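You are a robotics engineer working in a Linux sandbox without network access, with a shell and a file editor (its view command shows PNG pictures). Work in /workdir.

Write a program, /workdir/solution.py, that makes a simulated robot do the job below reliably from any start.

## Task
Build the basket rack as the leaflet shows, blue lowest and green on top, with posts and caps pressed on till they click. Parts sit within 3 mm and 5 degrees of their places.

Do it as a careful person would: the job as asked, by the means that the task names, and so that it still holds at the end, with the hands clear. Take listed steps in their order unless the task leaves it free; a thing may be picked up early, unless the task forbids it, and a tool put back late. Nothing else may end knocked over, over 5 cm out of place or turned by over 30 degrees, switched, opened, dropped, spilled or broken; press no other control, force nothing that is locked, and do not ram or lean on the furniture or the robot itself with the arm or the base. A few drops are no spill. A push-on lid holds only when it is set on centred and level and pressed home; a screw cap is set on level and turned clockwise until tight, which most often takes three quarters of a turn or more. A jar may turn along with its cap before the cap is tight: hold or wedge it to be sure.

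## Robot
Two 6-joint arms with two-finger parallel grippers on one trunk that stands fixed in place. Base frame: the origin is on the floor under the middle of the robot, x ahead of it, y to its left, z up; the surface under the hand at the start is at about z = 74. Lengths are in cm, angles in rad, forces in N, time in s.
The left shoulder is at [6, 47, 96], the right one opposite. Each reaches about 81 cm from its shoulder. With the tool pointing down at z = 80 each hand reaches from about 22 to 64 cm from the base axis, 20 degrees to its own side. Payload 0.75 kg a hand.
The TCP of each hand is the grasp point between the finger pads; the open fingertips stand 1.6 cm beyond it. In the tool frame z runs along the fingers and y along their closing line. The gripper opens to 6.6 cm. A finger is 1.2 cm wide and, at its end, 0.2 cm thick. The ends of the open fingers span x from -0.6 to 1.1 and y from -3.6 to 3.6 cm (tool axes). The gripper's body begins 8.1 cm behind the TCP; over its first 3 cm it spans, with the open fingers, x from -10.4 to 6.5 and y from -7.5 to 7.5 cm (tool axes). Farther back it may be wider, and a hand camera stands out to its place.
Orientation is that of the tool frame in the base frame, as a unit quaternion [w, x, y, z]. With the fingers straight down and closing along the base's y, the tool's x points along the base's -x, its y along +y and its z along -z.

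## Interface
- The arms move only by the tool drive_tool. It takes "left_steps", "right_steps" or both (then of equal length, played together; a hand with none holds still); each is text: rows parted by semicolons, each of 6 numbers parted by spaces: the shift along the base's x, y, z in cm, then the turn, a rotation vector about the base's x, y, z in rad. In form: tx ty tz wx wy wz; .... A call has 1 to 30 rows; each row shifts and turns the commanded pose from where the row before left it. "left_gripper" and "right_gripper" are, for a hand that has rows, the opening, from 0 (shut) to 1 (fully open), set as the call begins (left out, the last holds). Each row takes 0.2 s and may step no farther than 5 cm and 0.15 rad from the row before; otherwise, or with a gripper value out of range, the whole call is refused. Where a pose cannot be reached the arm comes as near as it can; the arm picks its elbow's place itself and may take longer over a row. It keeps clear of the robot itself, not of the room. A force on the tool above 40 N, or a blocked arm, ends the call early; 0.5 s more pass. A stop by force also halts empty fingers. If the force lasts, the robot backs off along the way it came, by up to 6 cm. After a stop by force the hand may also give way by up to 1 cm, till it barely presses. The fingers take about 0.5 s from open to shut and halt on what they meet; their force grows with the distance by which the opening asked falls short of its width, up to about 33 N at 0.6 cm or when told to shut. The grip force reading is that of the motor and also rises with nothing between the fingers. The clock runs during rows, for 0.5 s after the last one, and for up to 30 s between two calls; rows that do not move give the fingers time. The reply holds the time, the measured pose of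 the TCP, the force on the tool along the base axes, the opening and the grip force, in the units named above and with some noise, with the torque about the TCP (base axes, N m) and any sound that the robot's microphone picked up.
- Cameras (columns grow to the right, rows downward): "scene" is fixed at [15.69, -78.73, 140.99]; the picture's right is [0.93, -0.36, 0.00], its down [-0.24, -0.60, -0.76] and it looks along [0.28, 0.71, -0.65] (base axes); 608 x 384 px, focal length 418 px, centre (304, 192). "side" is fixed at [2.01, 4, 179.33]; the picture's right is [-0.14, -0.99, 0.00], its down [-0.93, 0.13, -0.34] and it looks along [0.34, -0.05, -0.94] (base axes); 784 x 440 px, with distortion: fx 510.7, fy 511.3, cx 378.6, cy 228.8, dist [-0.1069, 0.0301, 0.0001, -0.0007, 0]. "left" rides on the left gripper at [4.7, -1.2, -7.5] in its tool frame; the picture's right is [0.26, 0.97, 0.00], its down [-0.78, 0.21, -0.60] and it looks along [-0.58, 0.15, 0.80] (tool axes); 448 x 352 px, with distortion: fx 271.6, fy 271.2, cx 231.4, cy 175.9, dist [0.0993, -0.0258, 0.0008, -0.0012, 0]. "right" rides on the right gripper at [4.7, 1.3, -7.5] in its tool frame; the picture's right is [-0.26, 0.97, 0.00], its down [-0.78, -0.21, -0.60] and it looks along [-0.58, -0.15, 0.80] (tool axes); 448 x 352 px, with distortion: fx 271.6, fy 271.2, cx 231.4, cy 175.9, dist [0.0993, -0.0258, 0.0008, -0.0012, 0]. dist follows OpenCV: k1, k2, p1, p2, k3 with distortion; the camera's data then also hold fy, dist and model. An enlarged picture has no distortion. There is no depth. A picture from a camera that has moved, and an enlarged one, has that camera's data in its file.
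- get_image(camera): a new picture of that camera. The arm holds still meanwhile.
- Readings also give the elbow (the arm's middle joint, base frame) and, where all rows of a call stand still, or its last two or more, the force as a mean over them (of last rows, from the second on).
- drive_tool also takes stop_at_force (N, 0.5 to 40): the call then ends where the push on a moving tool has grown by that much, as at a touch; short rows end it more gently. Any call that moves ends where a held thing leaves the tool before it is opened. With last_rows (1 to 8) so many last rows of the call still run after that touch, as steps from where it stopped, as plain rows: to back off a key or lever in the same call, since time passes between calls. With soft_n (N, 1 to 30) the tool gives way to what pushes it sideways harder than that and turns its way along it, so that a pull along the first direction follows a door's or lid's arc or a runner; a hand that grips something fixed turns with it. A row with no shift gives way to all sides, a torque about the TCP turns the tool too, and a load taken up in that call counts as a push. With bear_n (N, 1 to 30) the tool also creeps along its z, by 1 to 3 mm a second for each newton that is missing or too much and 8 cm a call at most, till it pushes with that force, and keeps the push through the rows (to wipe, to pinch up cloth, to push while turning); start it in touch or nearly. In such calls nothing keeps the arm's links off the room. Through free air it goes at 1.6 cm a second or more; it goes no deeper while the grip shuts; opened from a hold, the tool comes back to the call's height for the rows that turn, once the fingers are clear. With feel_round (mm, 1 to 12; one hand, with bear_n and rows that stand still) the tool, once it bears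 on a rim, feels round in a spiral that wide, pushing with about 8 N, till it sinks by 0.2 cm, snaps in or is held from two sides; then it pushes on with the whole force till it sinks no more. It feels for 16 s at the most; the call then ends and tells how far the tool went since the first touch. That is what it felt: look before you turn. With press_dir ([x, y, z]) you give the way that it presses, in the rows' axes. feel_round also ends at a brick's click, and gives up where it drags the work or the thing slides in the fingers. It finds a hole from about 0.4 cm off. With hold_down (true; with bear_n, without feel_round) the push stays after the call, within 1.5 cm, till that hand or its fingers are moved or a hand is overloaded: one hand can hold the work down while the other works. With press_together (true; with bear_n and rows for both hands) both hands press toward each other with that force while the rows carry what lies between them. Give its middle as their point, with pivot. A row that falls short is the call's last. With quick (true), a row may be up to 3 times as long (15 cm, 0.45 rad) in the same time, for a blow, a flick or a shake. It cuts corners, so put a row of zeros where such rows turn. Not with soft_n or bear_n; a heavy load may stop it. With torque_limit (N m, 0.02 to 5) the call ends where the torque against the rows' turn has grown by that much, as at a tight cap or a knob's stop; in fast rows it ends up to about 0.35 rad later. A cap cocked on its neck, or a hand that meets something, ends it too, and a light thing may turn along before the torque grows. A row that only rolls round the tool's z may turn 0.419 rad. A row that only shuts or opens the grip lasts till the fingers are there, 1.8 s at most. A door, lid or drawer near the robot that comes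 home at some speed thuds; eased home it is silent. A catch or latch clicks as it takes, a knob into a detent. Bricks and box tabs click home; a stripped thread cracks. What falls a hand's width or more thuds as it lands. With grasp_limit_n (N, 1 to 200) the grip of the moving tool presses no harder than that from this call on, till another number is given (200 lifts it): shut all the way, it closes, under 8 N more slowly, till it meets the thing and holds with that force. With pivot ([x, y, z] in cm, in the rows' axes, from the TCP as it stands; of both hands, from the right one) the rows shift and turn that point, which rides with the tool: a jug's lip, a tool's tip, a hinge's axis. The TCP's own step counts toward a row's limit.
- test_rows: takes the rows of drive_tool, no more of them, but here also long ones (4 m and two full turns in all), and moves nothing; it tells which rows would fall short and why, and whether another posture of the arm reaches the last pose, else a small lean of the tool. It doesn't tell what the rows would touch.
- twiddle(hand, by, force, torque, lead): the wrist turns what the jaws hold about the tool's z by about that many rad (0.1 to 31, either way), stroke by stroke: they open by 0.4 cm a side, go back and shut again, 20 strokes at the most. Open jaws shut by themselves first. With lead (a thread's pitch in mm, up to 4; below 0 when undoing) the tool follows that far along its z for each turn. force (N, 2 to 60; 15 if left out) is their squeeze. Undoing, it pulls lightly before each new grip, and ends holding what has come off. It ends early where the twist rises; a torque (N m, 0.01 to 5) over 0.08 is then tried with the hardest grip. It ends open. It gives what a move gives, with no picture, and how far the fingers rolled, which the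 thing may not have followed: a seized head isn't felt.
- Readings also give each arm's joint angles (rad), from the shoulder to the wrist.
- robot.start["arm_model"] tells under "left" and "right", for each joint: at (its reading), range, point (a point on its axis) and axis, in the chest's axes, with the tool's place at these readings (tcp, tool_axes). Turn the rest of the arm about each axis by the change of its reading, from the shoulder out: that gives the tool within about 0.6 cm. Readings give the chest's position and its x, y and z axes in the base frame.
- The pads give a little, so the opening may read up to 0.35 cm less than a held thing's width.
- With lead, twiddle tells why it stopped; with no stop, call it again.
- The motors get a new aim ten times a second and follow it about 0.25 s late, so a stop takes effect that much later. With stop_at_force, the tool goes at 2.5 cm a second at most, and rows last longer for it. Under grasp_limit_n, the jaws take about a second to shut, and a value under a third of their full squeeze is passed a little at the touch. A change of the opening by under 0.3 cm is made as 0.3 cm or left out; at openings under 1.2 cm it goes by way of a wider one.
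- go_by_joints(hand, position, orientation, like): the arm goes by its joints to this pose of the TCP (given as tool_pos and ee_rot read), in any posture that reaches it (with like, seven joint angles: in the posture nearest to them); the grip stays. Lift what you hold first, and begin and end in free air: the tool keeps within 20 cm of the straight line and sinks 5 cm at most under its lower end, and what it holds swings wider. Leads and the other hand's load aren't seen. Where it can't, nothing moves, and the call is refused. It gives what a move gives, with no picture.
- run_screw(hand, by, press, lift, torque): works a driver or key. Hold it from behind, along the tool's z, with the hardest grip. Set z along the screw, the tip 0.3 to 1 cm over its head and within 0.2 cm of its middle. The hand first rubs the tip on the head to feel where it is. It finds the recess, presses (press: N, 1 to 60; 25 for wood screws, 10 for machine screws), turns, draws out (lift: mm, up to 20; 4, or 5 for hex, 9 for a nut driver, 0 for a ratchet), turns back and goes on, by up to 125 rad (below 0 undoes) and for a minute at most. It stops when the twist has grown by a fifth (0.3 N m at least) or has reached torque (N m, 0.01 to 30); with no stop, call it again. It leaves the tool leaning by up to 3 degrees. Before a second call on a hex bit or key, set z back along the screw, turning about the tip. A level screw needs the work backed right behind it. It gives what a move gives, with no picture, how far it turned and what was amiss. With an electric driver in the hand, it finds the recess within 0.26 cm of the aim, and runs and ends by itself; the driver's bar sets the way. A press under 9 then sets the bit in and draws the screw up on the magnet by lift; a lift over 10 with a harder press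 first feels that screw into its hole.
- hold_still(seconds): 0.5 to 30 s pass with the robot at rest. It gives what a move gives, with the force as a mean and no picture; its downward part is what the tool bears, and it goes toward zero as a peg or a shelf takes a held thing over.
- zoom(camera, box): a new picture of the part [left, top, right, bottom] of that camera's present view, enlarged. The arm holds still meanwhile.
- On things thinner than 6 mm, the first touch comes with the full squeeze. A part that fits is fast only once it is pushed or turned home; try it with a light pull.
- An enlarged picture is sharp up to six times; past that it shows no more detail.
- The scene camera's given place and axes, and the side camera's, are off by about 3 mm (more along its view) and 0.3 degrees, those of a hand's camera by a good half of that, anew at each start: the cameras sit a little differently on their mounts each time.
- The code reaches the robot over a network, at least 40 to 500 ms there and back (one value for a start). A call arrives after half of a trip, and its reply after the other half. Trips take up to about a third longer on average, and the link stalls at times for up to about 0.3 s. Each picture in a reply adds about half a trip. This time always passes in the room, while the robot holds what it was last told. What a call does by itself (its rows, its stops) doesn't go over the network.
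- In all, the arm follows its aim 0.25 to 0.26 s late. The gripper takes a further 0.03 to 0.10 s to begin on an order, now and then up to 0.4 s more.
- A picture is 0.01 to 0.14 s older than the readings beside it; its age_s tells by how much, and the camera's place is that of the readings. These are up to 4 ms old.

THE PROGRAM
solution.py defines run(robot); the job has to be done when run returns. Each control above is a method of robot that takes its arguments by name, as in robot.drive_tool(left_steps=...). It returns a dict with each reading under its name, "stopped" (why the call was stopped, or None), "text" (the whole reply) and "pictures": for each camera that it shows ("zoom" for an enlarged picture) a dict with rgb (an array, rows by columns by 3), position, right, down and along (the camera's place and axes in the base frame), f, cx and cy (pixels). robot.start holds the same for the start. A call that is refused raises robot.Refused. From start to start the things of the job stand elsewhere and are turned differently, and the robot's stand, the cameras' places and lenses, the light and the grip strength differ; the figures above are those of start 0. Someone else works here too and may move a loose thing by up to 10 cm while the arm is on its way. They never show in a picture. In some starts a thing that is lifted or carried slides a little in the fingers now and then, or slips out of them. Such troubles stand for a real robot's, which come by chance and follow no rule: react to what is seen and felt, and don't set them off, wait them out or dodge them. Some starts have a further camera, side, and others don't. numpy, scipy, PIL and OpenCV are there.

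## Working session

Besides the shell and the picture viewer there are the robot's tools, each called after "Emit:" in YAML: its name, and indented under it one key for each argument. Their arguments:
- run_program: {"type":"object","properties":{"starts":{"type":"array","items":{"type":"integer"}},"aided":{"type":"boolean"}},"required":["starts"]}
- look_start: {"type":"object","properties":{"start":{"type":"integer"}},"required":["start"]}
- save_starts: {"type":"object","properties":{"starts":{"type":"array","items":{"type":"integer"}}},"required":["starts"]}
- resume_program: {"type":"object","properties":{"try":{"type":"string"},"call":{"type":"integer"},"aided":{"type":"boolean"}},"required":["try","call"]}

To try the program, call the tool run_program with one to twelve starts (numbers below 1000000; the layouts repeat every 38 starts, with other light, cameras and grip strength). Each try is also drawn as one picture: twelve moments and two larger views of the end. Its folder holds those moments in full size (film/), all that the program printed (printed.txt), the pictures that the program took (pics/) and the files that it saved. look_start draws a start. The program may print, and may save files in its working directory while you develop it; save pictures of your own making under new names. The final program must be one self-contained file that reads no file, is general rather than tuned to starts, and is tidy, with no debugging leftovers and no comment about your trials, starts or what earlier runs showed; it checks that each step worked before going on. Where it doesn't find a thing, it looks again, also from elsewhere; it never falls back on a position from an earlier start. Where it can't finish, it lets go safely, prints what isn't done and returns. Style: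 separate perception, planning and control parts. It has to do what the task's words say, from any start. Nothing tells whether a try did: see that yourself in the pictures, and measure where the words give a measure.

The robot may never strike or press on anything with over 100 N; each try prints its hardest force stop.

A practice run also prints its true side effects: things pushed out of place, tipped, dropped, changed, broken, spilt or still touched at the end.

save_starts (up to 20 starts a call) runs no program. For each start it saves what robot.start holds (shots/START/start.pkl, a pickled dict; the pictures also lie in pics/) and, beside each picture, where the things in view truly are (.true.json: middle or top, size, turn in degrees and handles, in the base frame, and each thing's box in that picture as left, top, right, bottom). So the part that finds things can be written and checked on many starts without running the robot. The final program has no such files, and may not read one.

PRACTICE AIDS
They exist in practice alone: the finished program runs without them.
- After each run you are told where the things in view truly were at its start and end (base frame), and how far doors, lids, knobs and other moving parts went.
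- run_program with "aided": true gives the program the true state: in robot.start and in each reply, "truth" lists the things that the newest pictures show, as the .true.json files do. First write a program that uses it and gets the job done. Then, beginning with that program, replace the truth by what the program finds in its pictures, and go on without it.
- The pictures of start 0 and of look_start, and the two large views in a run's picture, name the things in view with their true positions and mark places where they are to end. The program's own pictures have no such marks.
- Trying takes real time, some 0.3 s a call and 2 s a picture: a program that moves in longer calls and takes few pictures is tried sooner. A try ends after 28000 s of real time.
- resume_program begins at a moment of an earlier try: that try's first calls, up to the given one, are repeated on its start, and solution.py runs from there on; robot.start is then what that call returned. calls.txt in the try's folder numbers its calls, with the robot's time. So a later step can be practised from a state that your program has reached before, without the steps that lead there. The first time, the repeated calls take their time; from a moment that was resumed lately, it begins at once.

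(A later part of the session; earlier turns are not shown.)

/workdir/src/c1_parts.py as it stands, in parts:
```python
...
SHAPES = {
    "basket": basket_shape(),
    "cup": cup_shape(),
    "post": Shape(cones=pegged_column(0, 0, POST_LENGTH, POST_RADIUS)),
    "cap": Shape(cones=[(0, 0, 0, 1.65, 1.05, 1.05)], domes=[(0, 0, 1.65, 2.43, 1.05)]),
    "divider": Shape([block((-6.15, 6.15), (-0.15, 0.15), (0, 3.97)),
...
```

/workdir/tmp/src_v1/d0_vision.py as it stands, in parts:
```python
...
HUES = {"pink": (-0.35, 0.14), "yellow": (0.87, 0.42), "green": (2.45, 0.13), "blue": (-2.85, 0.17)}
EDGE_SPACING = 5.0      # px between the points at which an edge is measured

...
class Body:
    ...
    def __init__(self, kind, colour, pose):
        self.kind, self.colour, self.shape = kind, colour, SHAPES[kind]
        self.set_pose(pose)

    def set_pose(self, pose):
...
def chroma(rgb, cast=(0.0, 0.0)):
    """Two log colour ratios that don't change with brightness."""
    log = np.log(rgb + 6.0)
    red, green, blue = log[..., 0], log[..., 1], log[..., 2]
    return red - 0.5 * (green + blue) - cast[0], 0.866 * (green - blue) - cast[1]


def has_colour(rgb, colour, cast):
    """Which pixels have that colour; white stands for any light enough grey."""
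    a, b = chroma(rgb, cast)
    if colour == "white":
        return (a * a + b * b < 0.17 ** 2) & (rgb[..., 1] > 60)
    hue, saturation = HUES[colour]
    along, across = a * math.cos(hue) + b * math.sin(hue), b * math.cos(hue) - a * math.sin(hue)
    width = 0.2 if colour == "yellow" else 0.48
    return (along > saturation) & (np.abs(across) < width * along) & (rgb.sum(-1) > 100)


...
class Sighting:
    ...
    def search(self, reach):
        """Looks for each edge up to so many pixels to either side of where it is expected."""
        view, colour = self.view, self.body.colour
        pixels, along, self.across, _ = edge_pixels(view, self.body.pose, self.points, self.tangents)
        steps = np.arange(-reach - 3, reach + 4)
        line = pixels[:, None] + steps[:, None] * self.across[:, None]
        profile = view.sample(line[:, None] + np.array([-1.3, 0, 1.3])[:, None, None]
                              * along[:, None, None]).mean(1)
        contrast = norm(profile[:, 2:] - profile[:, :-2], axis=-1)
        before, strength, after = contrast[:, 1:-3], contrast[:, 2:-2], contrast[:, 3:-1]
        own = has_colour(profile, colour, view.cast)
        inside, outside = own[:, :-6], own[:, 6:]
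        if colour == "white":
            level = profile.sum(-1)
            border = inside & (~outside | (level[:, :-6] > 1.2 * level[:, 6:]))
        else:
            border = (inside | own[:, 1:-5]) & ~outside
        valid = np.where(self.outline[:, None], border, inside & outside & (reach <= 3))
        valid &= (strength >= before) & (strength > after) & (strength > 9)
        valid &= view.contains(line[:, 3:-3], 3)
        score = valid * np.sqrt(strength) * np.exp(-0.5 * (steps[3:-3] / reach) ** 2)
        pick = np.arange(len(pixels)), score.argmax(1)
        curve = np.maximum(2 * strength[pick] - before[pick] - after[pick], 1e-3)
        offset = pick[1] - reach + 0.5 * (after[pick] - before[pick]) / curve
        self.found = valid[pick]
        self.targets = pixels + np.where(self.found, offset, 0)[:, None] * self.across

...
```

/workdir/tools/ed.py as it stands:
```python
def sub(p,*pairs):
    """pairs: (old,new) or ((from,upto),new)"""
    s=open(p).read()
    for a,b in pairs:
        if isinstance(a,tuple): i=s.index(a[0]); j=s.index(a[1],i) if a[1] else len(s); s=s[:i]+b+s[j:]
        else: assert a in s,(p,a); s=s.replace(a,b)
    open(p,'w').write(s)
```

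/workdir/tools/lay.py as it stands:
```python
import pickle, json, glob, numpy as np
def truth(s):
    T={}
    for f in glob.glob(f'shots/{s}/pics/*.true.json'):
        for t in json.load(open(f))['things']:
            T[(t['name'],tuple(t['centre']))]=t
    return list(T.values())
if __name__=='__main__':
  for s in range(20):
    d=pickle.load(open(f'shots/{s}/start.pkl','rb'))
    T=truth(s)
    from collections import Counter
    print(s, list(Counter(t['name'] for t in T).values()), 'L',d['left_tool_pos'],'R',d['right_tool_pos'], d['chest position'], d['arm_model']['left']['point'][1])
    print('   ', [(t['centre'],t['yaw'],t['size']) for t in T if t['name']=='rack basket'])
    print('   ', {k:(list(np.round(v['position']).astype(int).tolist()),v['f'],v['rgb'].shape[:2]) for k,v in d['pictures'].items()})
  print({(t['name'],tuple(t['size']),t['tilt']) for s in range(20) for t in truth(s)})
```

```bash
cd /workdir && cat tools/dry.py tools/lib.py tools/ed.py tools/sum.py tools/smoke.py tools/build.py tools/plotlay.py; ls runs | tail -20; nproc; free -g; df -h . | tail -1
```

```text
# dry run of the planning: no physics, no vision.  usage: dry.py [-v] layouts...
exec(open('/workdir/tools/lib.py').read())
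from lay import truth
import traceback
V='-v' in sys.argv
class FakeArm(Arm):
    def __init__(s,st,side):
        s.side=side; s.model=ArmModel(side,st); s.read_q=PARKED.copy(); s.opening=6.6; s.clicks=0; s.push=0; s.rows=0; s.width=0
    def reset_aim(s): pass
    def follow(s,path,pace=1.0,rest=0,opening=None,**k):
        for q in path: s.rows+=len(s.rows_between(s.read_q,q,pace)); s.read_q=q
        if opening is not None: s.opening=opening
    def nudge(s,pose,push=0): s.read_q=s.model.true_joints(pose,s.read_q); assert s.read_q is not None
    def press(s,forces,*a,**k): s.clicks+=1; return True
    def grip(s,o,*a,**k): s.opening=o or s.width
def f(x): return '%s(%.0f,%.0f)'%(x.kind if x.kind!='basket' else x.colour,*x.middle[:2])
class Dry(Builder):
    def __init__(s,st,B):
        s.arms={h:FakeArm(st,h) for h in SIDES}; s.B=B; s.log=[]
        s.holder=s.held=s.hold=None; s.parking={h:parking_posture(a.model,[np.array(p['position']) for c,p in st['pictures'].items() if c not in SIDES]) for h,a in s.arms.items()}
    def setup(s): pass
    def survey(s):
        s.loose=list(s.B); s.region=Region(s.loose)
        s.rack=Rack(choose_site(s.region,[b for b in s.loose if b.colour!='blue'])); s.log.append('site(%.0f,%.0f)'%tuple(s.rack.pose[:2,3]))
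    def insist(s,step,*a): return step(*a)
    def check_on(s,*a,**k): pass
    def measure_held(s,*a,**k): s.held.set_pose(s.holder.tool@s.hold)
    def pick(s,t):
        s.arms[t.side].width=t.grasp.width
        if V or t.cost>3.6: s.log.append('%s %s %.1f(%.1f+%.1f)'%(f(t.pick.subject),t.side[0],t.cost,t.pick.cost,t.place.cost))
        super().pick(t)
    def set_aside(s,b,*g,**k):
        n=f(b); r=super().set_aside(b,*g,**k); s.log.append('%d%s %s>%s'%(s.rack.stage(),'G' if g else 'L' if k else 'A',n,f(b).split('(')[1][:-1] if r else 'NO')); return r
    def watch(s,*a,**k):
        r=super().watch(*a,**k)
        if not r: s.log.append('NOWATCH')
        return r
def layout(n):
    B=true_bodies(truth(n%100)); rng=np.random.default_rng(n); reg=Region(B)
    for k in range(10000):
        if sum(b.kind=='cap' for b in B)>=4: break
        p=np.array([rng.uniform(21,45),rng.uniform(-45,40),74])
        if reg.depth(p)>1 and min(b.shape.distance(apply(inverse(b.pose),[p+UP*.2])).min() for b in B)>3.2: B.append(Body('cap','white',frame(p)))
    for b in B: b.set_pose(shifted(b.pose,np.array([.4,0,0]) if n<100 else np.r_[rng.normal(size=2)*.3,0]))
    return B
def from_run(name,k=-1):
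    d=pickle.load(open(f'/workdir/runs/{name}/state.pkl','rb')); st=list(d['states'].values())[k]; b=Dry(d['start'],[])
    b.loose=[Body(*x) for x in st['loose']]; b.rack=Rack(st['rack']); b.region=Region(b.loose); b.region.__dict__=st['region']
    for k,c,s in st['seats']: b.rack.add(Body(k,c,s),s)
    for h,a in b.arms.items(): a.model.errors.value[12:]=st['arms'][h]['e'][12:]
    b.survey=b.set_base=lambda:None
    return b
if __name__=='__main__':
  st=pickle.load(open('/workdir/shots/0/start.pkl','rb'))
  for n in [int(a) for a in sys.argv[1:] if a!='-v']:
    d=Dry(pickle.load(open(f'/workdir/shots/{n%100}/start.pkl','rb')),layout(n)); t0=time.time()
    try: d.build(); r='ok'
    except Exception as e: r='FAIL %r'%e+(traceback.format_exc() if V or not isinstance(e,Setback) else ' in '+'/'.join(x.name for x in traceback.extract_tb(e.__traceback__)[2:]))
    print(n,r,'%.0fs cpu, %.0fs travel'%(time.time()-t0,sum(a.rows for a in d.arms.values())*.2),'; '.join(d.log),flush=True)
import sys, glob, pickle, time
sys.path[:0]=['/workdir/tools']
for _f in sorted(glob.glob('/workdir/src/*.py')): exec(compile(open(_f).read(),_f,'exec'))
from mont import mont
np.set_printoptions(precision=3, suppress=True, linewidth=170)
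def true_bodies(T):
    B=[]; cols=['blue','pink','green']
    for t in T:
        kind=t['name'].split()[-1]
        col=cols.pop(0) if kind=='basket' else 'white' if kind in('post','cap') else 'yellow'
        P=turn_z(np.radians(t['yaw']))
        c=np.array(t['centre'],float)
        if kind=='post': c[2]=75.05; P=frame(c)@P@turn_y(np.pi/2)@frame((0,0,-4.1))
        else: c[2]=74; P=frame(c)@P
        B.append(Body(kind,col,P))
    return B
def draw(view,sightings,scale=2):
    im=cv2.resize(view.rgb[...,::-1],None,fx=scale,fy=scale,interpolation=cv2.INTER_CUBIC)
    for s in sightings:
        if s.view is not view: continue
        px,_=view.project(apply(s.body.pose,s.points)); ok=s.found&(np.abs(s.errors())<1.5)
        for p,o,l in zip((px+0.5)*scale-0.5,ok,s.outline):
            cv2.circle(im,tuple(int(v) for v in np.clip(p*16,-1e6,1e6)),14,((0,255,0) if l else (255,0,0)) if o else ((0,0,255) if l else (255,0,255)),-1,cv2.LINE_AA,4)
    return im
def undist(p):
    p=dict(p)
    if 'dist' in p:
        K=np.array([[p['f'],0,p['cx']-.5],[0,p['fy'],p['cy']-.5],[0,0,1]]); K2=K.copy(); K2[1,1]=K[0,0]
        p['rgb']=cv2.undistort(p['rgb'],K,np.array(p['dist'],float),None,K2)
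    return p
def sub(p,*pairs):
    """pairs: (old,new) or ((from,upto),new)"""
    s=open(p).read()
    for a,b in pairs:
        if isinstance(a,tuple): i=s.index(a[0]); j=s.index(a[1],i) if a[1] else len(s); s=s[:i]+b+s[j:]
        else: assert a in s,(p,a); s=s.replace(a,b)
    open(p,'w').write(s)
import sys,glob,re
for d in sorted(glob.glob('/workdir/runs/%s_*'%sys.argv[1]),key=lambda d:int(d.split('start')[1])):
    try: L=open(d+'/trace.txt').read().split('\n')
    except OSError: print(d,'no trace',open(d+'/printed.txt').read()); continue
    ev=[]
    for l in L:
        if 'SETBACK' in l or 'FAILED' in l or 'EXTRA True' in l or 'Not found' in l or 'NOTE' in l or ('REPLY' in l and "None ['heard: snap']" not in l): ev.append(re.sub(r' \d+s c\d+\]\s*',']',l).replace('SETBACK in ','')[:150])
    sv=[l for l in L if ' survey ' in l]
    print(d.split('/')[-1],'found',sv and sv[0].split('survey')[1].split()[0],'snaps',sum('heard: snap' in l for l in L),[l for l in L if 'DONE' in l],*[l.split('JUDGE')[1] for l in L if 'JUDGE' in l])
    for e in ev[:int(sys.argv[2]) if len(sys.argv)>2 else 8]: print('     ',e)
# runs the built solution.py against a stub robot (kinematics only, rendered nothing): catches name/type errors early
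import runpy,pickle,os,sys,subprocess
os.makedirs('/workdir/tmp/smoke',exist_ok=True); os.chdir('/workdir/tmp/smoke')
g=runpy.run_path('/workdir/solution.py')
class R:
    start=pickle.load(open('/workdir/shots/0/start.pkl','rb'))
    class Refused(Exception): pass
    def __getattr__(s,n):
        def f(**k): raise s.Refused('stub')
        return f
g['run'](R())
if os.path.exists('trace.txt'): print(open('trace.txt').read().strip().split('\n')[-1][:200])
import ast,builtins
tree=ast.parse(open('/workdir/solution.py').read())
names={n.id for n in ast.walk(tree) if isinstance(n,ast.Name) and not isinstance(n.ctx,ast.Load)}|{a.arg for a in ast.walk(tree) if isinstance(a,ast.arg)}|{n.name for n in ast.walk(tree) if isinstance(n,(ast.FunctionDef,ast.ClassDef,ast.ExceptHandler))}|set(g)|set(dir(builtins))
print('undefined:',{n.id for n in ast.walk(tree) if isinstance(n,ast.Name)}-names)
for c in [n for n in tree.body if isinstance(n,ast.ClassDef)]:
    have=set(dir(g[c.name]))|{n.attr for n in ast.walk(tree) if isinstance(n,ast.Attribute) and isinstance(n.ctx,ast.Store)}
    bad={n.attr for n in ast.walk(c) if isinstance(n,ast.Attribute) and isinstance(n.value,ast.Name) and n.value.id=='self'}-have
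    if bad: print('missing attrs',c.name,bad)
import sys, glob
# usage: build.py [extra files] [@run:call]
files=sorted(glob.glob('/workdir/src/*.py'))+[a for a in sys.argv[1:] if a[0]!='@']
tail=''.join('\nRESUME=(%r,%s)\n'%tuple(a[1:].split(':')) for a in sys.argv[1:] if a[0]=='@')
open('/workdir/solution.py','w').write(''.join(open(f).read() for f in files)+tail)
compile(open('/workdir/solution.py').read(),'solution.py','exec')
import sys; sys.path.insert(0,'tools')
from lay import truth
import numpy as np, cv2
from mont import mont
ims=[]
S=3.6
def px(p): return (int((65-p[1])*S), int((85-p[0])*S))
allp={}
for s in range(20):
    im=np.full((int(75*S),int(130*S),3),60,np.uint8)
    k=0
    for t in truth(s):
        c=np.array(t['centre'][:2]); a=np.radians(t['yaw']); u=np.array([np.cos(a),np.sin(a)]); v=np.array([-u[1],u[0]])
        sx,sy=t['size'][:2]
        allp.setdefault(t['name'],[]).append(c)
        col=(255,255,255)
        if t['name']=='rack post': sx=8.2
        if t['name']=='rack basket': col=[(255,160,60),(160,120,255),(100,220,100)][k]; k+=1
        if t['name'] in('basket divider','hook-on cup'): col=(0,200,230)
        P=np.array([px(c+i*u*sx/2+j*v*sy/2) for i,j in((1,1),(1,-1),(-1,-1),(-1,1))])
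        cv2.fillPoly(im,[P],col)
        if t['name']=='rack post': cv2.circle(im,px(c+u*4),3,(0,0,255),-1)
        if t['name']=='hook-on cup': cv2.circle(im,px(c+v*2.5),3,(0,0,255),-1)
    cv2.putText(im,str(s),(3,14),0,0.5,(0,255,255)); cv2.rectangle(im,(0,0),(im.shape[1]-1,im.shape[0]-1),(0,0,0))
    ims.append(im)
mont(ims,'tmp/a.png',4)
for k,v in allp.items(): v=np.array(v); print(k,v.min(0),v.max(0))
009_start0
010_start0
011_start0
012_start0
013_start11
013_start3
013_start4
013_start5
013_start6
013_start7
013_start8
013_start9
014_start11
014_start3
014_start4
014_start5
014_start6
014_start7
014_start8
014_start9
2
               total        used        free      shared  buff/cache   available
Mem:               3           0           3           0           0           3
Swap:              0           0           0
/dev/vda        252G  2.8G   79G   4% /
```

```bash
cd /workdir && python tools/sum.py 014 4; grep -h "fit_held" runs/014_start{3,7,9,11}/trace.txt | awk '{print $5}' | tr -d '[' | sort -n | awk '{a[NR]=$1} END {for(i=1;i<=10;i++) printf "%s ", a[int(NR*i/10)]; print NR}'; grep -n -B1 "doesn't show" runs/014_start{3,7,9,11}/trace.txt | grep fit_held | cut -c1-200 | head -20
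```

```text
014_start3 found 17 snaps 2 ["    try: b.build(); LOG('DONE')"]  16 FAIL ['divider 429.6mm 1deg tilt0', 'post 396.3mm 0deg tilt90', 'basket 366.4mm 89deg tilt0']
      [138]pick the fingers shut to 1.05 cm on the post
      [226]seat_held the post doesn't show in the fingers
      [260]seat_held the post doesn't show in the fingers
      [293]seat_held the post doesn't show in the fingers
014_start4 found 17 snaps 11 ["    try: b.build(); LOG('DONE')"]  16 FAIL ['divider 305.2mm 35deg tilt0', 'cup 302.5mm 43deg tilt0', 'cup 275.7mm 67deg tilt0']
      [634]seat_held the cap doesn't go into its seat
      [892]mount no grasp on the cap is in reach
      [989]mount no grasp on the cap is in reach
      [1086]mount no grasp on the cap is in reach
014_start5 found 17 snaps 7 ["    try: b.build(); LOG('DONE')"]  16 FAIL ['basket 442.9mm 20deg tilt0', 'cap 404.9mm 0deg tilt0', 'divider 318.8mm 30deg tilt0']
      [79]check_on the basket isn't where it was
      [229]PRINT Not found: white post
      [563]mount the part is missing
      [775]mount no grasp on the post is in reach
014_start6 found 18 snaps 12 ["    try: b.build(); LOG('DONE')"]  17 FAIL ['divider 341.7mm 2deg tilt0', 'cup 272.3mm 150deg tilt0', 'cup 265.5mm 96deg tilt0']
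      [451]check_on the basket isn't where it was
      [718]mount no grasp on the divider is in reach
      [812]mount no grasp on the divider is in reach
      [905]mount no grasp on the divider is in reach
014_start7 found 18 snaps 12 ["    try: b.build(); LOG('DONE')"]  16 FAIL ['cup 462.5mm 79deg tilt0', 'divider 311.6mm 58deg tilt0', 'cup 288.1mm 76deg tilt0']
      [107]seat_held the post doesn't show in the fingers
      [596]pick the right arm has no clear way
      [677]pick the left arm has no clear way
      [689]pick the left arm has no clear way
014_start8 found 17 snaps 0 ["    try: b.build(); LOG('DONE')"]  17 FAIL ['basket 416.8mm 57deg tilt0', 'cup 404.9mm 106deg tilt0', 'basket 380.2mm 4deg tilt0']
      [94]set_down something is under the basket
      [187]set_down something is under the basket
      [214]set_down something is under the basket
      [248]check_on the basket isn't where it was
014_start9 found 17 snaps 2 ["    try: b.build(); LOG('DONE')"]  16 FAIL ['cup 363.1mm 54deg tilt0', 'basket 360.6mm 11deg tilt0', 'basket 337.2mm 3deg tilt0']
      [155]seat_held the post doesn't show in the fingers
      [187]seat_held the post doesn't show in the fingers
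      [220]seat_held the post doesn't show in the fingers
      [252]seat_held the post doesn't show in the fingers
014_start11 found 18 snaps 3 ["    try: b.build(); LOG('DONE')"]  16 FAIL ['cup 757.0mm 10deg tilt0', 'post 623.1mm 0deg tilt90', 'post 585.6mm 0deg tilt90']
      [235]seat_held the post doesn't show in the fingers
      [268]seat_held the post doesn't show in the fingers
      [301]seat_held the post doesn't show in the fingers
      [311]check_on the post isn't where it was
0.35 0.40 0.48 0.57 0.65 0.76 0.86 0.90 0.91 0.94 63
runs/014_start3/trace.txt-148-[226 330s c19]    fit_held [0.32 0.98] scene:0.05/58 right:0.20/128 slid [ 0.6  0.7  1.1  4.8  4.4 -9.4] rack [ 2.2  1.5  0.1 12.2]
runs/014_start3/trace.txt-170-[260 380s c20]    fit_held [0.30 1.00] scene:0.02/58 right:0.17/126 slid [-0.7  0.5  1.2  2.8 19.1 -5.4] rack [ 0.9  0.2 -0.6  0.1]
runs/014_start3/trace.txt-192-[293 428s c22]    fit_held [0.33 0.97] scene:0.00/59 right:0.18/129 slid [-0.6  0.7  1.1  2.4  3.5 -6. ] rack [ 1.5  0.3 -0.5  0.1]
runs/014_start3/trace.txt-214-[327 478s c24]    fit_held [0.31 0.98] scene:0.02/60 right:0.15/123 slid [-0.3  1.1  1.   4.8  4.  -9.8] rack [ 1.3  0.4 -0.6  0.3]
runs/014_start7/trace.txt-52-[107 163s c12]    fit_held [0.39 0.98] left:0.14/116 side:0.00/46 slid [ 0.2 -0.4 -0.4 -1.  -4.8  3.9] rack [ 0.7  0.5 -0.2 -0.1]
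runs/014_start9/trace.txt-99-[155 219s c17]    fit_held [0.31 0.99] scene:0.13/39 right:0.00/104 slid [ 0.7  1.6 -0.4  2.5 -1.1 -9. ] rack [  3.5   0.2  -0.1 -23.2]
runs/014_start9/trace.txt-120-[187 264s c20]    fit_held [0.35 0.98] scene:0.00/52 right:0.03/123 slid [ 1.4  1.6 -0.   0.3 -5.5 -2. ] rack [ 0.  -0.9 -0.7 -0.1]
runs/014_start9/trace.txt-142-[220 311s c22]    fit_held [0.38 0.98] scene:0.02/51 right:0.04/121 slid [  0.8  -0.3  -0.6   3.3   1.1 -12.6] rack [-0.1 -0.4 -0.4  0.1]
runs/014_start9/trace.txt-163-[252 356s c25]    fit_held [0.36 0.99] scene:0.00/40 right:0.08/126 slid [ 0.7  0.2  0.2  0.4 -0.7 -1.9] rack [-0.2 -0.5 -0.1  0.2]
runs/014_start11/trace.txt-154-[235 391s c21]    fit_held [0.36 0.94] scene:0.00/4 right:0.15/131 side:0.00/8 slid [-0.3  0.7  0.  -0.9  0.6  1.4] rack [ 1.  -0.8  0.3  6.8]
runs/014_start11/trace.txt-176-[268 443s c24]    fit_held [0.36 0.93] right:0.15/131 slid [-0.2  1.1  0.6  0.3 -4.5 -2.9] rack [-0.1 -0.1 -0.  -0.1]
runs/014_start11/trace.txt-198-[301 496s c26]    fit_held [0.40 0.94] scene:0.25/4 right:0.18/137 side:0.00/8 slid [ -0.4  -0.4   0.4  -0.  -16.    0.6] rack [ 0.  -0.2 -0.1 -0.3]
```

```bash
cd /workdir && python tools/plotlay.py | head -8; cat tools/mont.py
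```

```text
rack basket [ 42.4 -47.2] [69.4 43.9]
basket divider [ 22.6 -18.9] [66.2 20.8]
hook-on cup [ 20.8 -54.6] [47.5 46.7]
rack post [ 23.  -59.4] [67.2 50.8]
corner cap [ 22.4 -25.1] [66.9 45. ]
import sys, cv2, numpy as np
def mont(files, out, cols=2, scale=1.0, label=True):
    ims=[cv2.imread(f) if isinstance(f,str) else f for f in files]
    h=max(i.shape[0] for i in ims); w=max(i.shape[1] for i in ims)
    rows=(len(ims)+cols-1)//cols
    M=np.zeros((rows*h,cols*w,3),np.uint8)
    for k,i in enumerate(ims):
        r,c=divmod(k,cols)
        M[r*h:r*h+i.shape[0],c*w:c*w+i.shape[1]]=i
        if label and isinstance(files[k],str):
            cv2.putText(M,'/'.join(files[k].split('/')[-3:]).replace('pics/','')[:-4],(c*w+3,r*h+int(14/scale)),0,0.45/scale,(0,255,255),max(1,int(round(1/scale))))
    if scale!=1: M=cv2.resize(M,None,fx=scale,fy=scale,interpolation=cv2.INTER_AREA if scale<1 else cv2.INTER_CUBIC)
    cv2.imwrite(out,M)
if __name__=='__main__':
    mont(sys.argv[4:],sys.argv[1],int(sys.argv[2]),float(sys.argv[3]))
```

View /workdir/tmp/a.png

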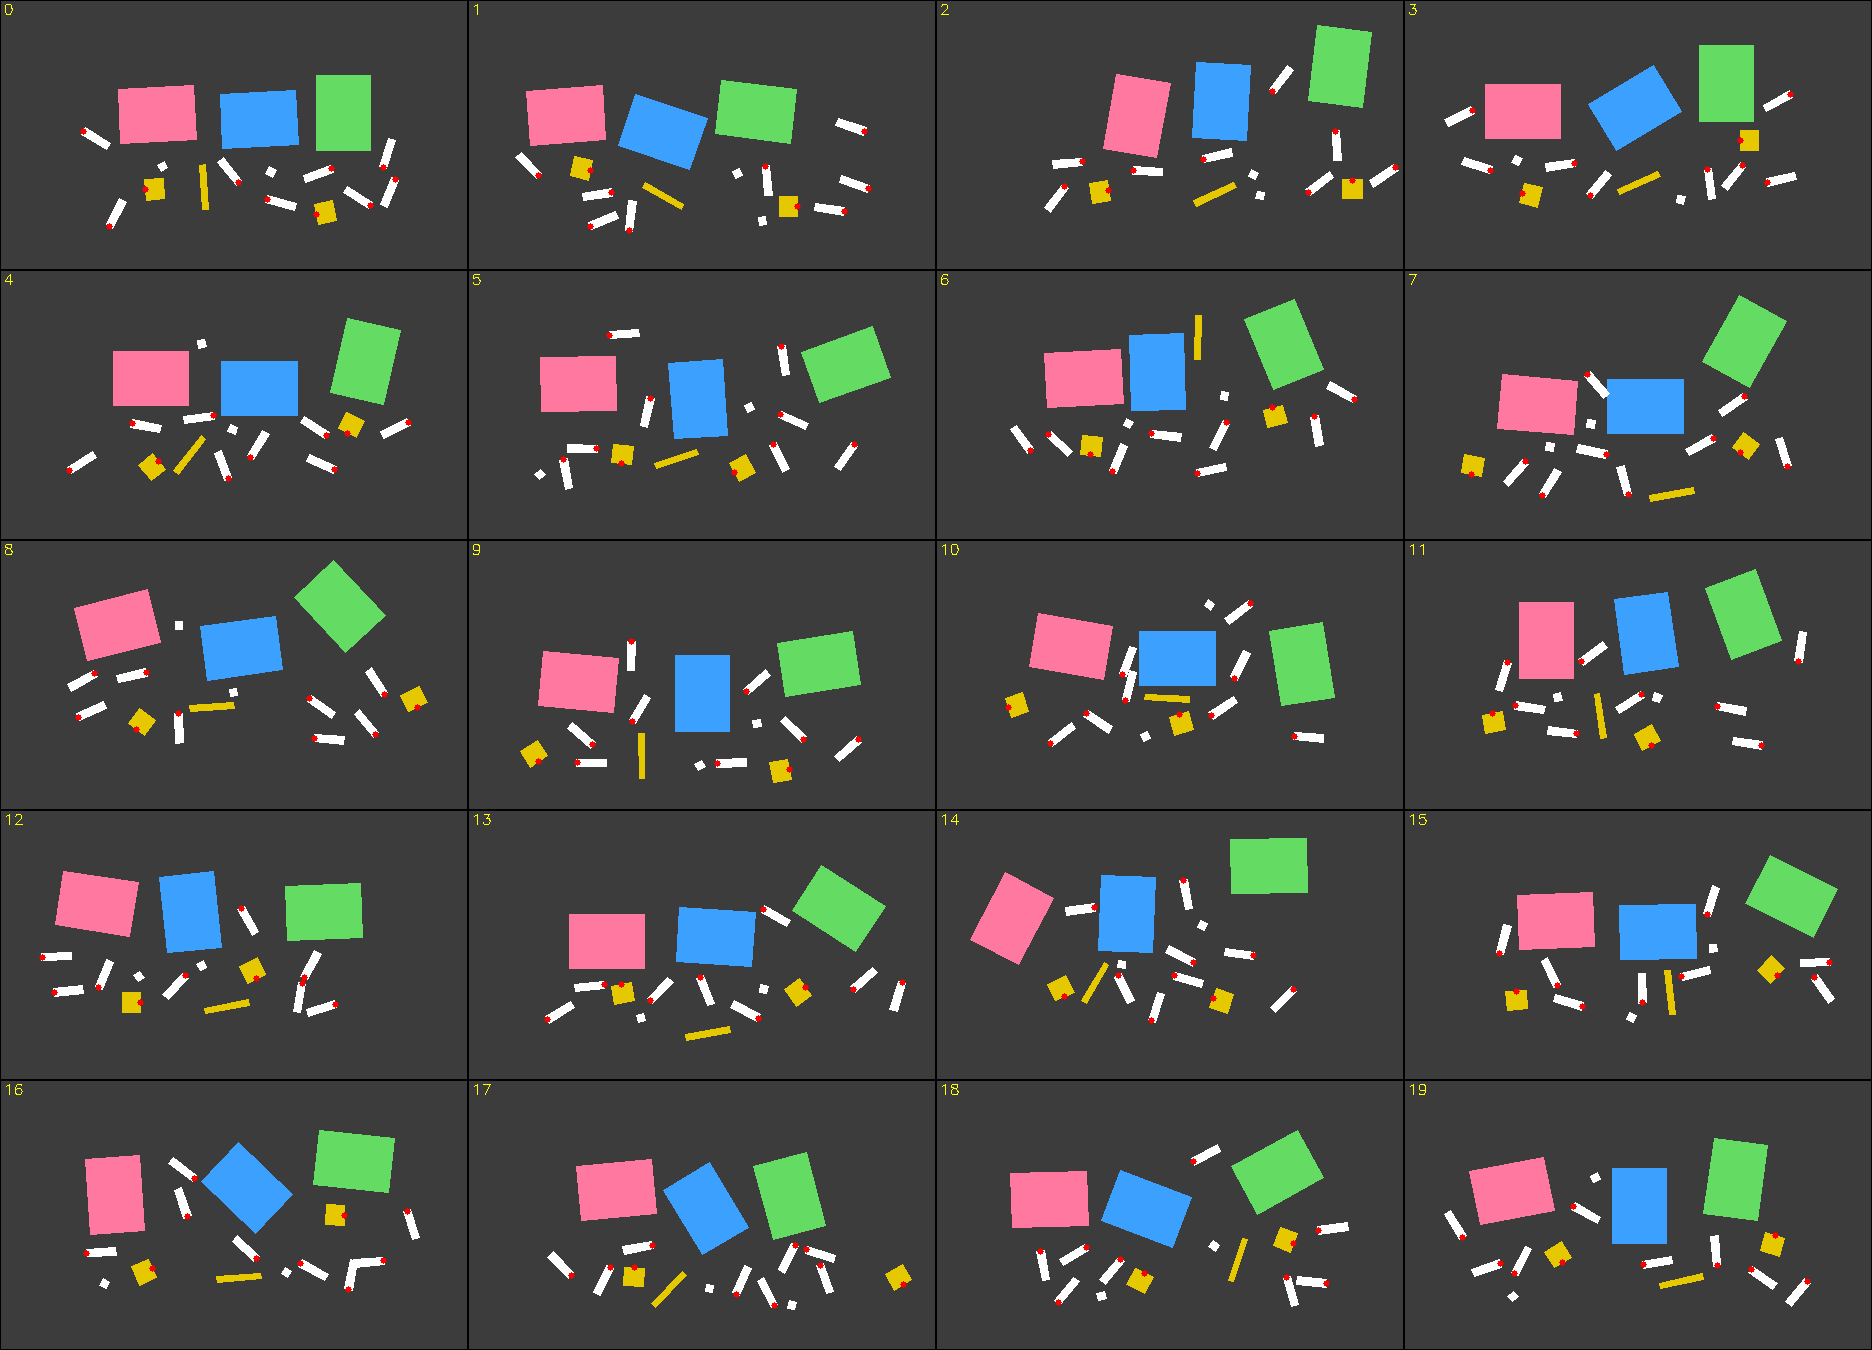

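```bash
cd /workdir && python tools/mont.py tmp/b.png 2 0.8 runs/014_start3/fit0226.jpg runs/014_start7/fit0107.jpg runs/014_start9/fit0155.jpg runs/014_start11/fit0268.jpg $(grep -B12 "cap doesn't go" runs/014_start4/trace.txt | grep fit_held | head -2 | sed 's/^\[\([0-9]*\) .*/runs\/014_start4\/fit0\1.jpg/')
```

```text
(no output)
```

View /workdir/tmp/b.png

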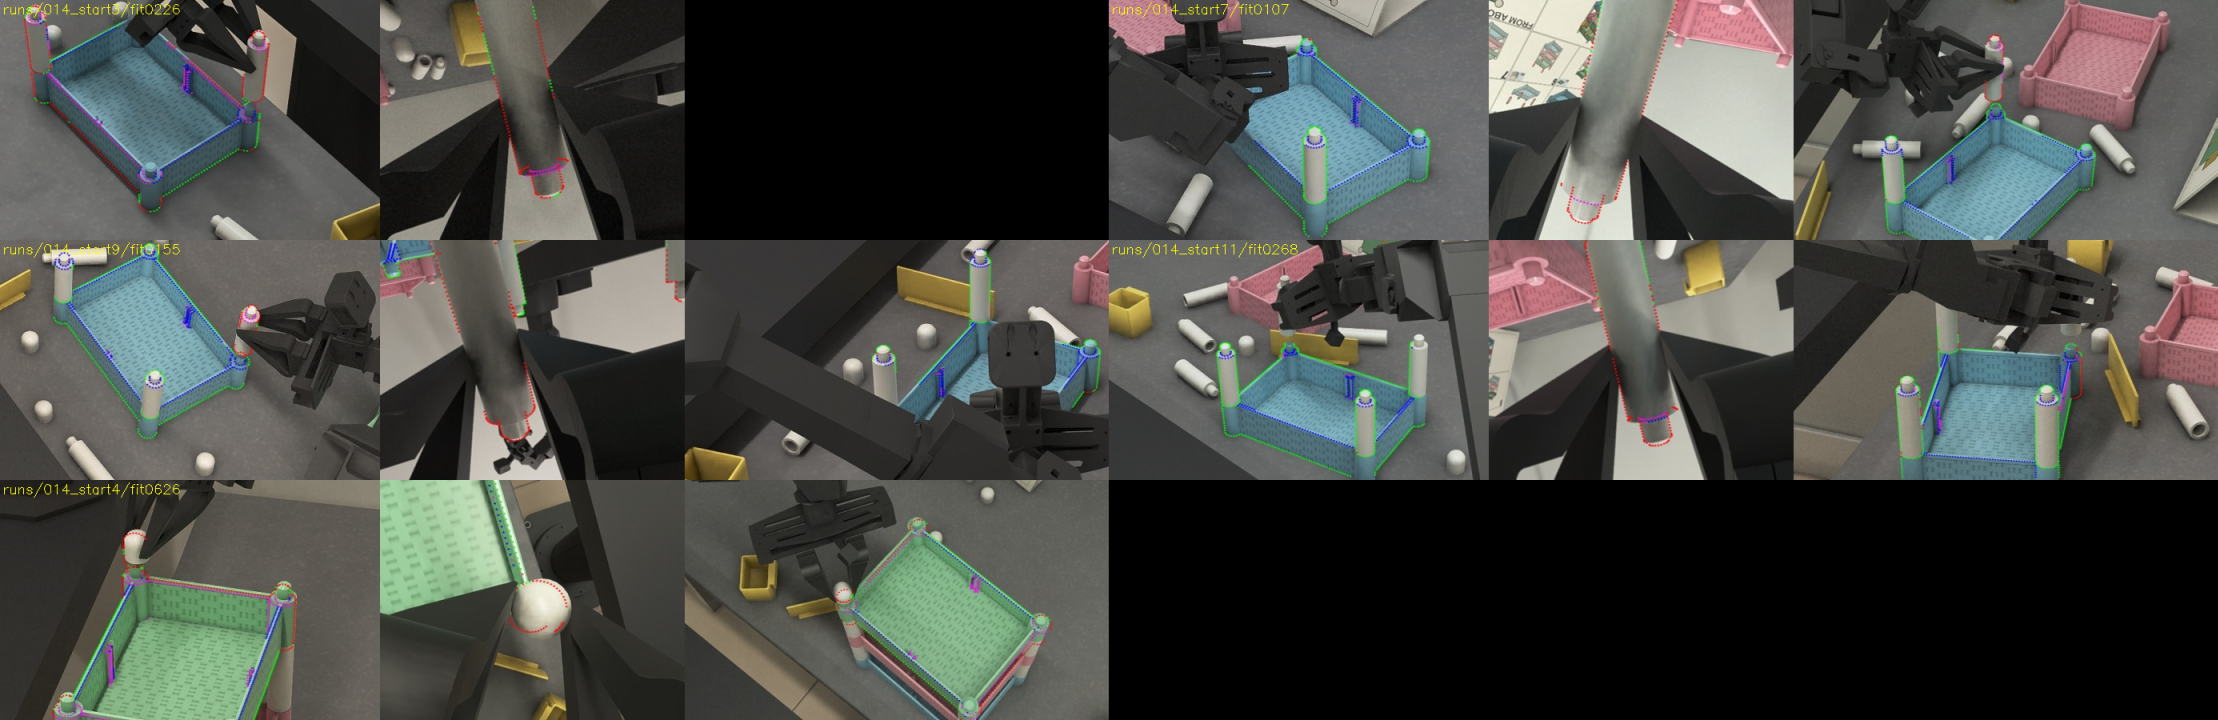

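```bash
cd /workdir && cp -r src tmp/src_v2 && cat > tmp/e1.py <<'EOF'
import sys; sys.path.insert(0,'tools')
from ed import sub
sub('src/d0_vision.py',
('''        self.kind, self.colour, self.shape = kind, colour, SHAPES[kind]
''','''        self.kind, self.colour, self.shape = kind, colour, SHAPES[kind]
        self.raised = False     # off the table, white can be darker than what is behind it
'''),
(('''        own = has_colour(profile, colour, view.cast)
''','''        valid = np.where(self.outline'''),
'''        shaded = colour == "white" and self.body.raised
        own = has_colour(profile, "grey" if shaded else colour, view.cast)
        inside, outside = own[:, :-6], own[:, 6:]
        if colour == "white":
            level = np.log(profile.sum(-1) + 1)
            lighter = level[:, :-6] - level[:, 6:]
            border = inside & (~outside | (np.abs(lighter) > 0.1 if shaded else lighter > 0.18))
        else:
            border = (inside | own[:, 1:-5]) & ~outside
'''),
('''    """Which pixels have that colour; white stands for any light enough grey."""
    a, b = chroma(rgb, cast)
    if colour == "white":
        return (a * a + b * b < 0.17 ** 2) & (rgb[..., 1] > 60)
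''','''    """Which pixels have that colour."""
    a, b = chroma(rgb, cast)
    if colour in GREYS:
        saturation, brightness = GREYS[colour]
        return (a * a + b * b < saturation ** 2) & (rgb[..., 1] > brightness)
'''),
('''EDGE_SPACING = 5.0 ''','''GREYS = {"white": (0.17, 60), "grey": (0.21, 42)}      # greatest saturation and least brightness
EDGE_SPACING = 5.0 '''))
EOF
python tmp/e1.py; sed -n 1,60p runs/014_start4/trace.txt | cut -c1-170 | sed -n 20,60p
```

```text
[67 109s c9] set_down <1 0.4 p[33. 32. 76.] z[-0.2 -0.1 -1. ] q[-0.4  0.4  2.2 -0.3  0.7  2.5] o3.9000000000000004>
[70 117s c9]    nudge [-0.1  0.3 -0.4 -3.3 -6.2  3. ] F0 [ 3. -1.  4.]
[70 117s c9]    lower -0.04
[71 119s c9]    grip 3.86
[75 120s c9]    check_on post(32.9,32.2,75.0)
[75 120s c9] set_aside cap(40.9,0.3,75.2) [[ 28.6   3.4 101.5] [ 41.4   3.4 101.5] [ 41.4 -15.4 101.5] [ 28.6 -15.4 101.5]]
[75 120s c10] pick T[0.5 left w2.1 sk0.0 <cap(40.9,0.3,75.2) 0.4 p[40.  1. 76.] z[ 0.2 -0.1 -1. ] q[-1.   0.9  1.2  0.2  0.9  2.4] o3.9000000000000004> -> <0 0.0 p[36. 18
[78 123s c10]    check_on cap(40.9,0.4,75.2)
[80 126s c10]    nudge [ 0.8 -1.1  2.4 -8.5 -1.9  0.9] F0 [ 1. -2.  2.]
[81 127s c10]    nudge [-0.1 -0.4  0.5 -4.2  1.1 -6. ] F0 [ 1. -0.  2.]
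[82 128s c10]    grip 2.00
[83 130s c10] set_down <0 0.0 p[36. 18. 76.] z[-0.2  0.2 -1. ] q[-0.8  0.7  1.6  0.   1.1  0. ] o3.9000000000000004>
[86 138s c10]    nudge [ 0.3 -0.9  0.3 -1.9 -0.9  3.7] F0 [ 2. -2.  2.]
[87 139s c10]    nudge [-0.4 -0.3  0.8 -1.9 -0.8  3.6] F0 [ 1. -1.  2.]
[87 139s c10]    lower 0.08
[88 140s c10]    grip 3.91
[91 141s c10]    check_on cap(36.0,18.4,75.2)
[91 141s c10] pick T[0.2 right w0.3 sk0.0 <blue(52.2,-7.0,76.8) 0.1 p[ 46. -11.  77.] z[ 0.  0. -1.] q[ 0.7  0.9  1.2 -0.   1.1 -0.8] o2.1> -> <0 0.0 p[ 29. -10.  77.] z[
[96 149s c10]    check_on blue(52.2,-7.0,76.8)
[98 152s c10]    nudge [ 0.3  0.4 -0.6 -1.  -2.4  2.2] F0 [-0.  0.  3.]
[99 153s c10]    grip 0.23
[100 155s c10] set_down <0 0.0 p[ 29. -10.  77.] z[ 0.  0. -1.] q[ 1.   0.6  1.8 -0.   0.8 -0.5] o2.1>
[103 159s c10]    nudge [ 1.3  1.8 -0.4  0.4 -2.9  3.1] F0 [1. 3. 2.]
[103 159s c10]    lower -0.04
[104 160s c10]    grip 2.14
[108 162s c10]    check_on blue(35.1,-5.9,76.8)
[108 162s c10] mount post white [[9.4 6.4 4.5] [ 9.4 -6.4  4.5] [-9.4 -6.4  4.5] [-9.4  6.4  4.5]]
[108 162s c11] pick T[0.7 left w2.1 sk0.0 <post(41.9,24.4,75.0) 0.3 p[42. 25. 76.] z[-0.1 -0.5 -0.9] q[-0.3  0.6  1.9 -0.8  0.7  2. ] o3.9000000000000004> -> <2 0.2 p[30.
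[113 170s c11]    check_on post(41.9,24.5,75.0)
[115 173s c11]    nudge [  3.1  -1.2   2.3   0.5 -13.2   2.3] F0 [ 2. -0.  2.]
[116 174s c11]    nudge [-0.2 -0.9 -0.9 -1.4  3.6  1.9] F0 [-0. -1.  2.]
[117 175s c11]    grip 1.93
[118 177s c11] seat_held <2 0.2 p[30.  4. 83.] z[-0.8 -0.4 -0.5] q[-0.7  0.9  1.3 -1.   1.5 -0.9] o3.9000000000000004> [-9.4 -6.4  4.5]
[123 183s c11]    fit_held [0.88 0.98] scene:0.97/58 left:0.79/89 side:1.00/21 slid [-0.1  0.  -0.2 -0.5 -8.4 -1. ] rack [-0.6  0.9  0.5 -0.5]
[123 183s c11]    seated_tool err mm/mrad [ 1.6 -0.8 27.6  5.3  1.3 -2.6]
[125 186s c11]    nudge [ 2.3 -1.2  2.2 -7.3 -4.5 -3.4] F0 [ 2. -1.  2.]
[126 187s c11]    nudge [ 1.4 -0.7  1.  -6.1 -3.2 -3.3] F0 [ 3. -2.  2.]
[127 188s c11]    nudge [ 0.2 -0.9  0.1 -3.8 -3.2 -3.5] F0 [ 4. -2.  1.]
[130 188s c11]    fit_held [0.88 0.98] scene:1.00/58 left:0.73/74 side:1.00/29 slid [-0.   0.   0.1 -0.1 -0.8 -0.1] rack [-0.1  0.1 -0.1  0. ]
[130 188s c11]    seated_tool err mm/mrad [-0.4 -1.1 16.5 -4.1 -3.6 -3.8]
[131 190s c11]    nudge [ 1.5 -0.1 -0.4 -7.6 -2.9  0.6] F0 [ 2. -2.  2.]
```

```bash
cd /workdir && python tools/mont.py tmp/b.png 4 0.62 $(for n in 2 5 8 10 14 16 17 18; do ls shots/$n/pics/*scene.png; done)
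```

```text
(no output)
```

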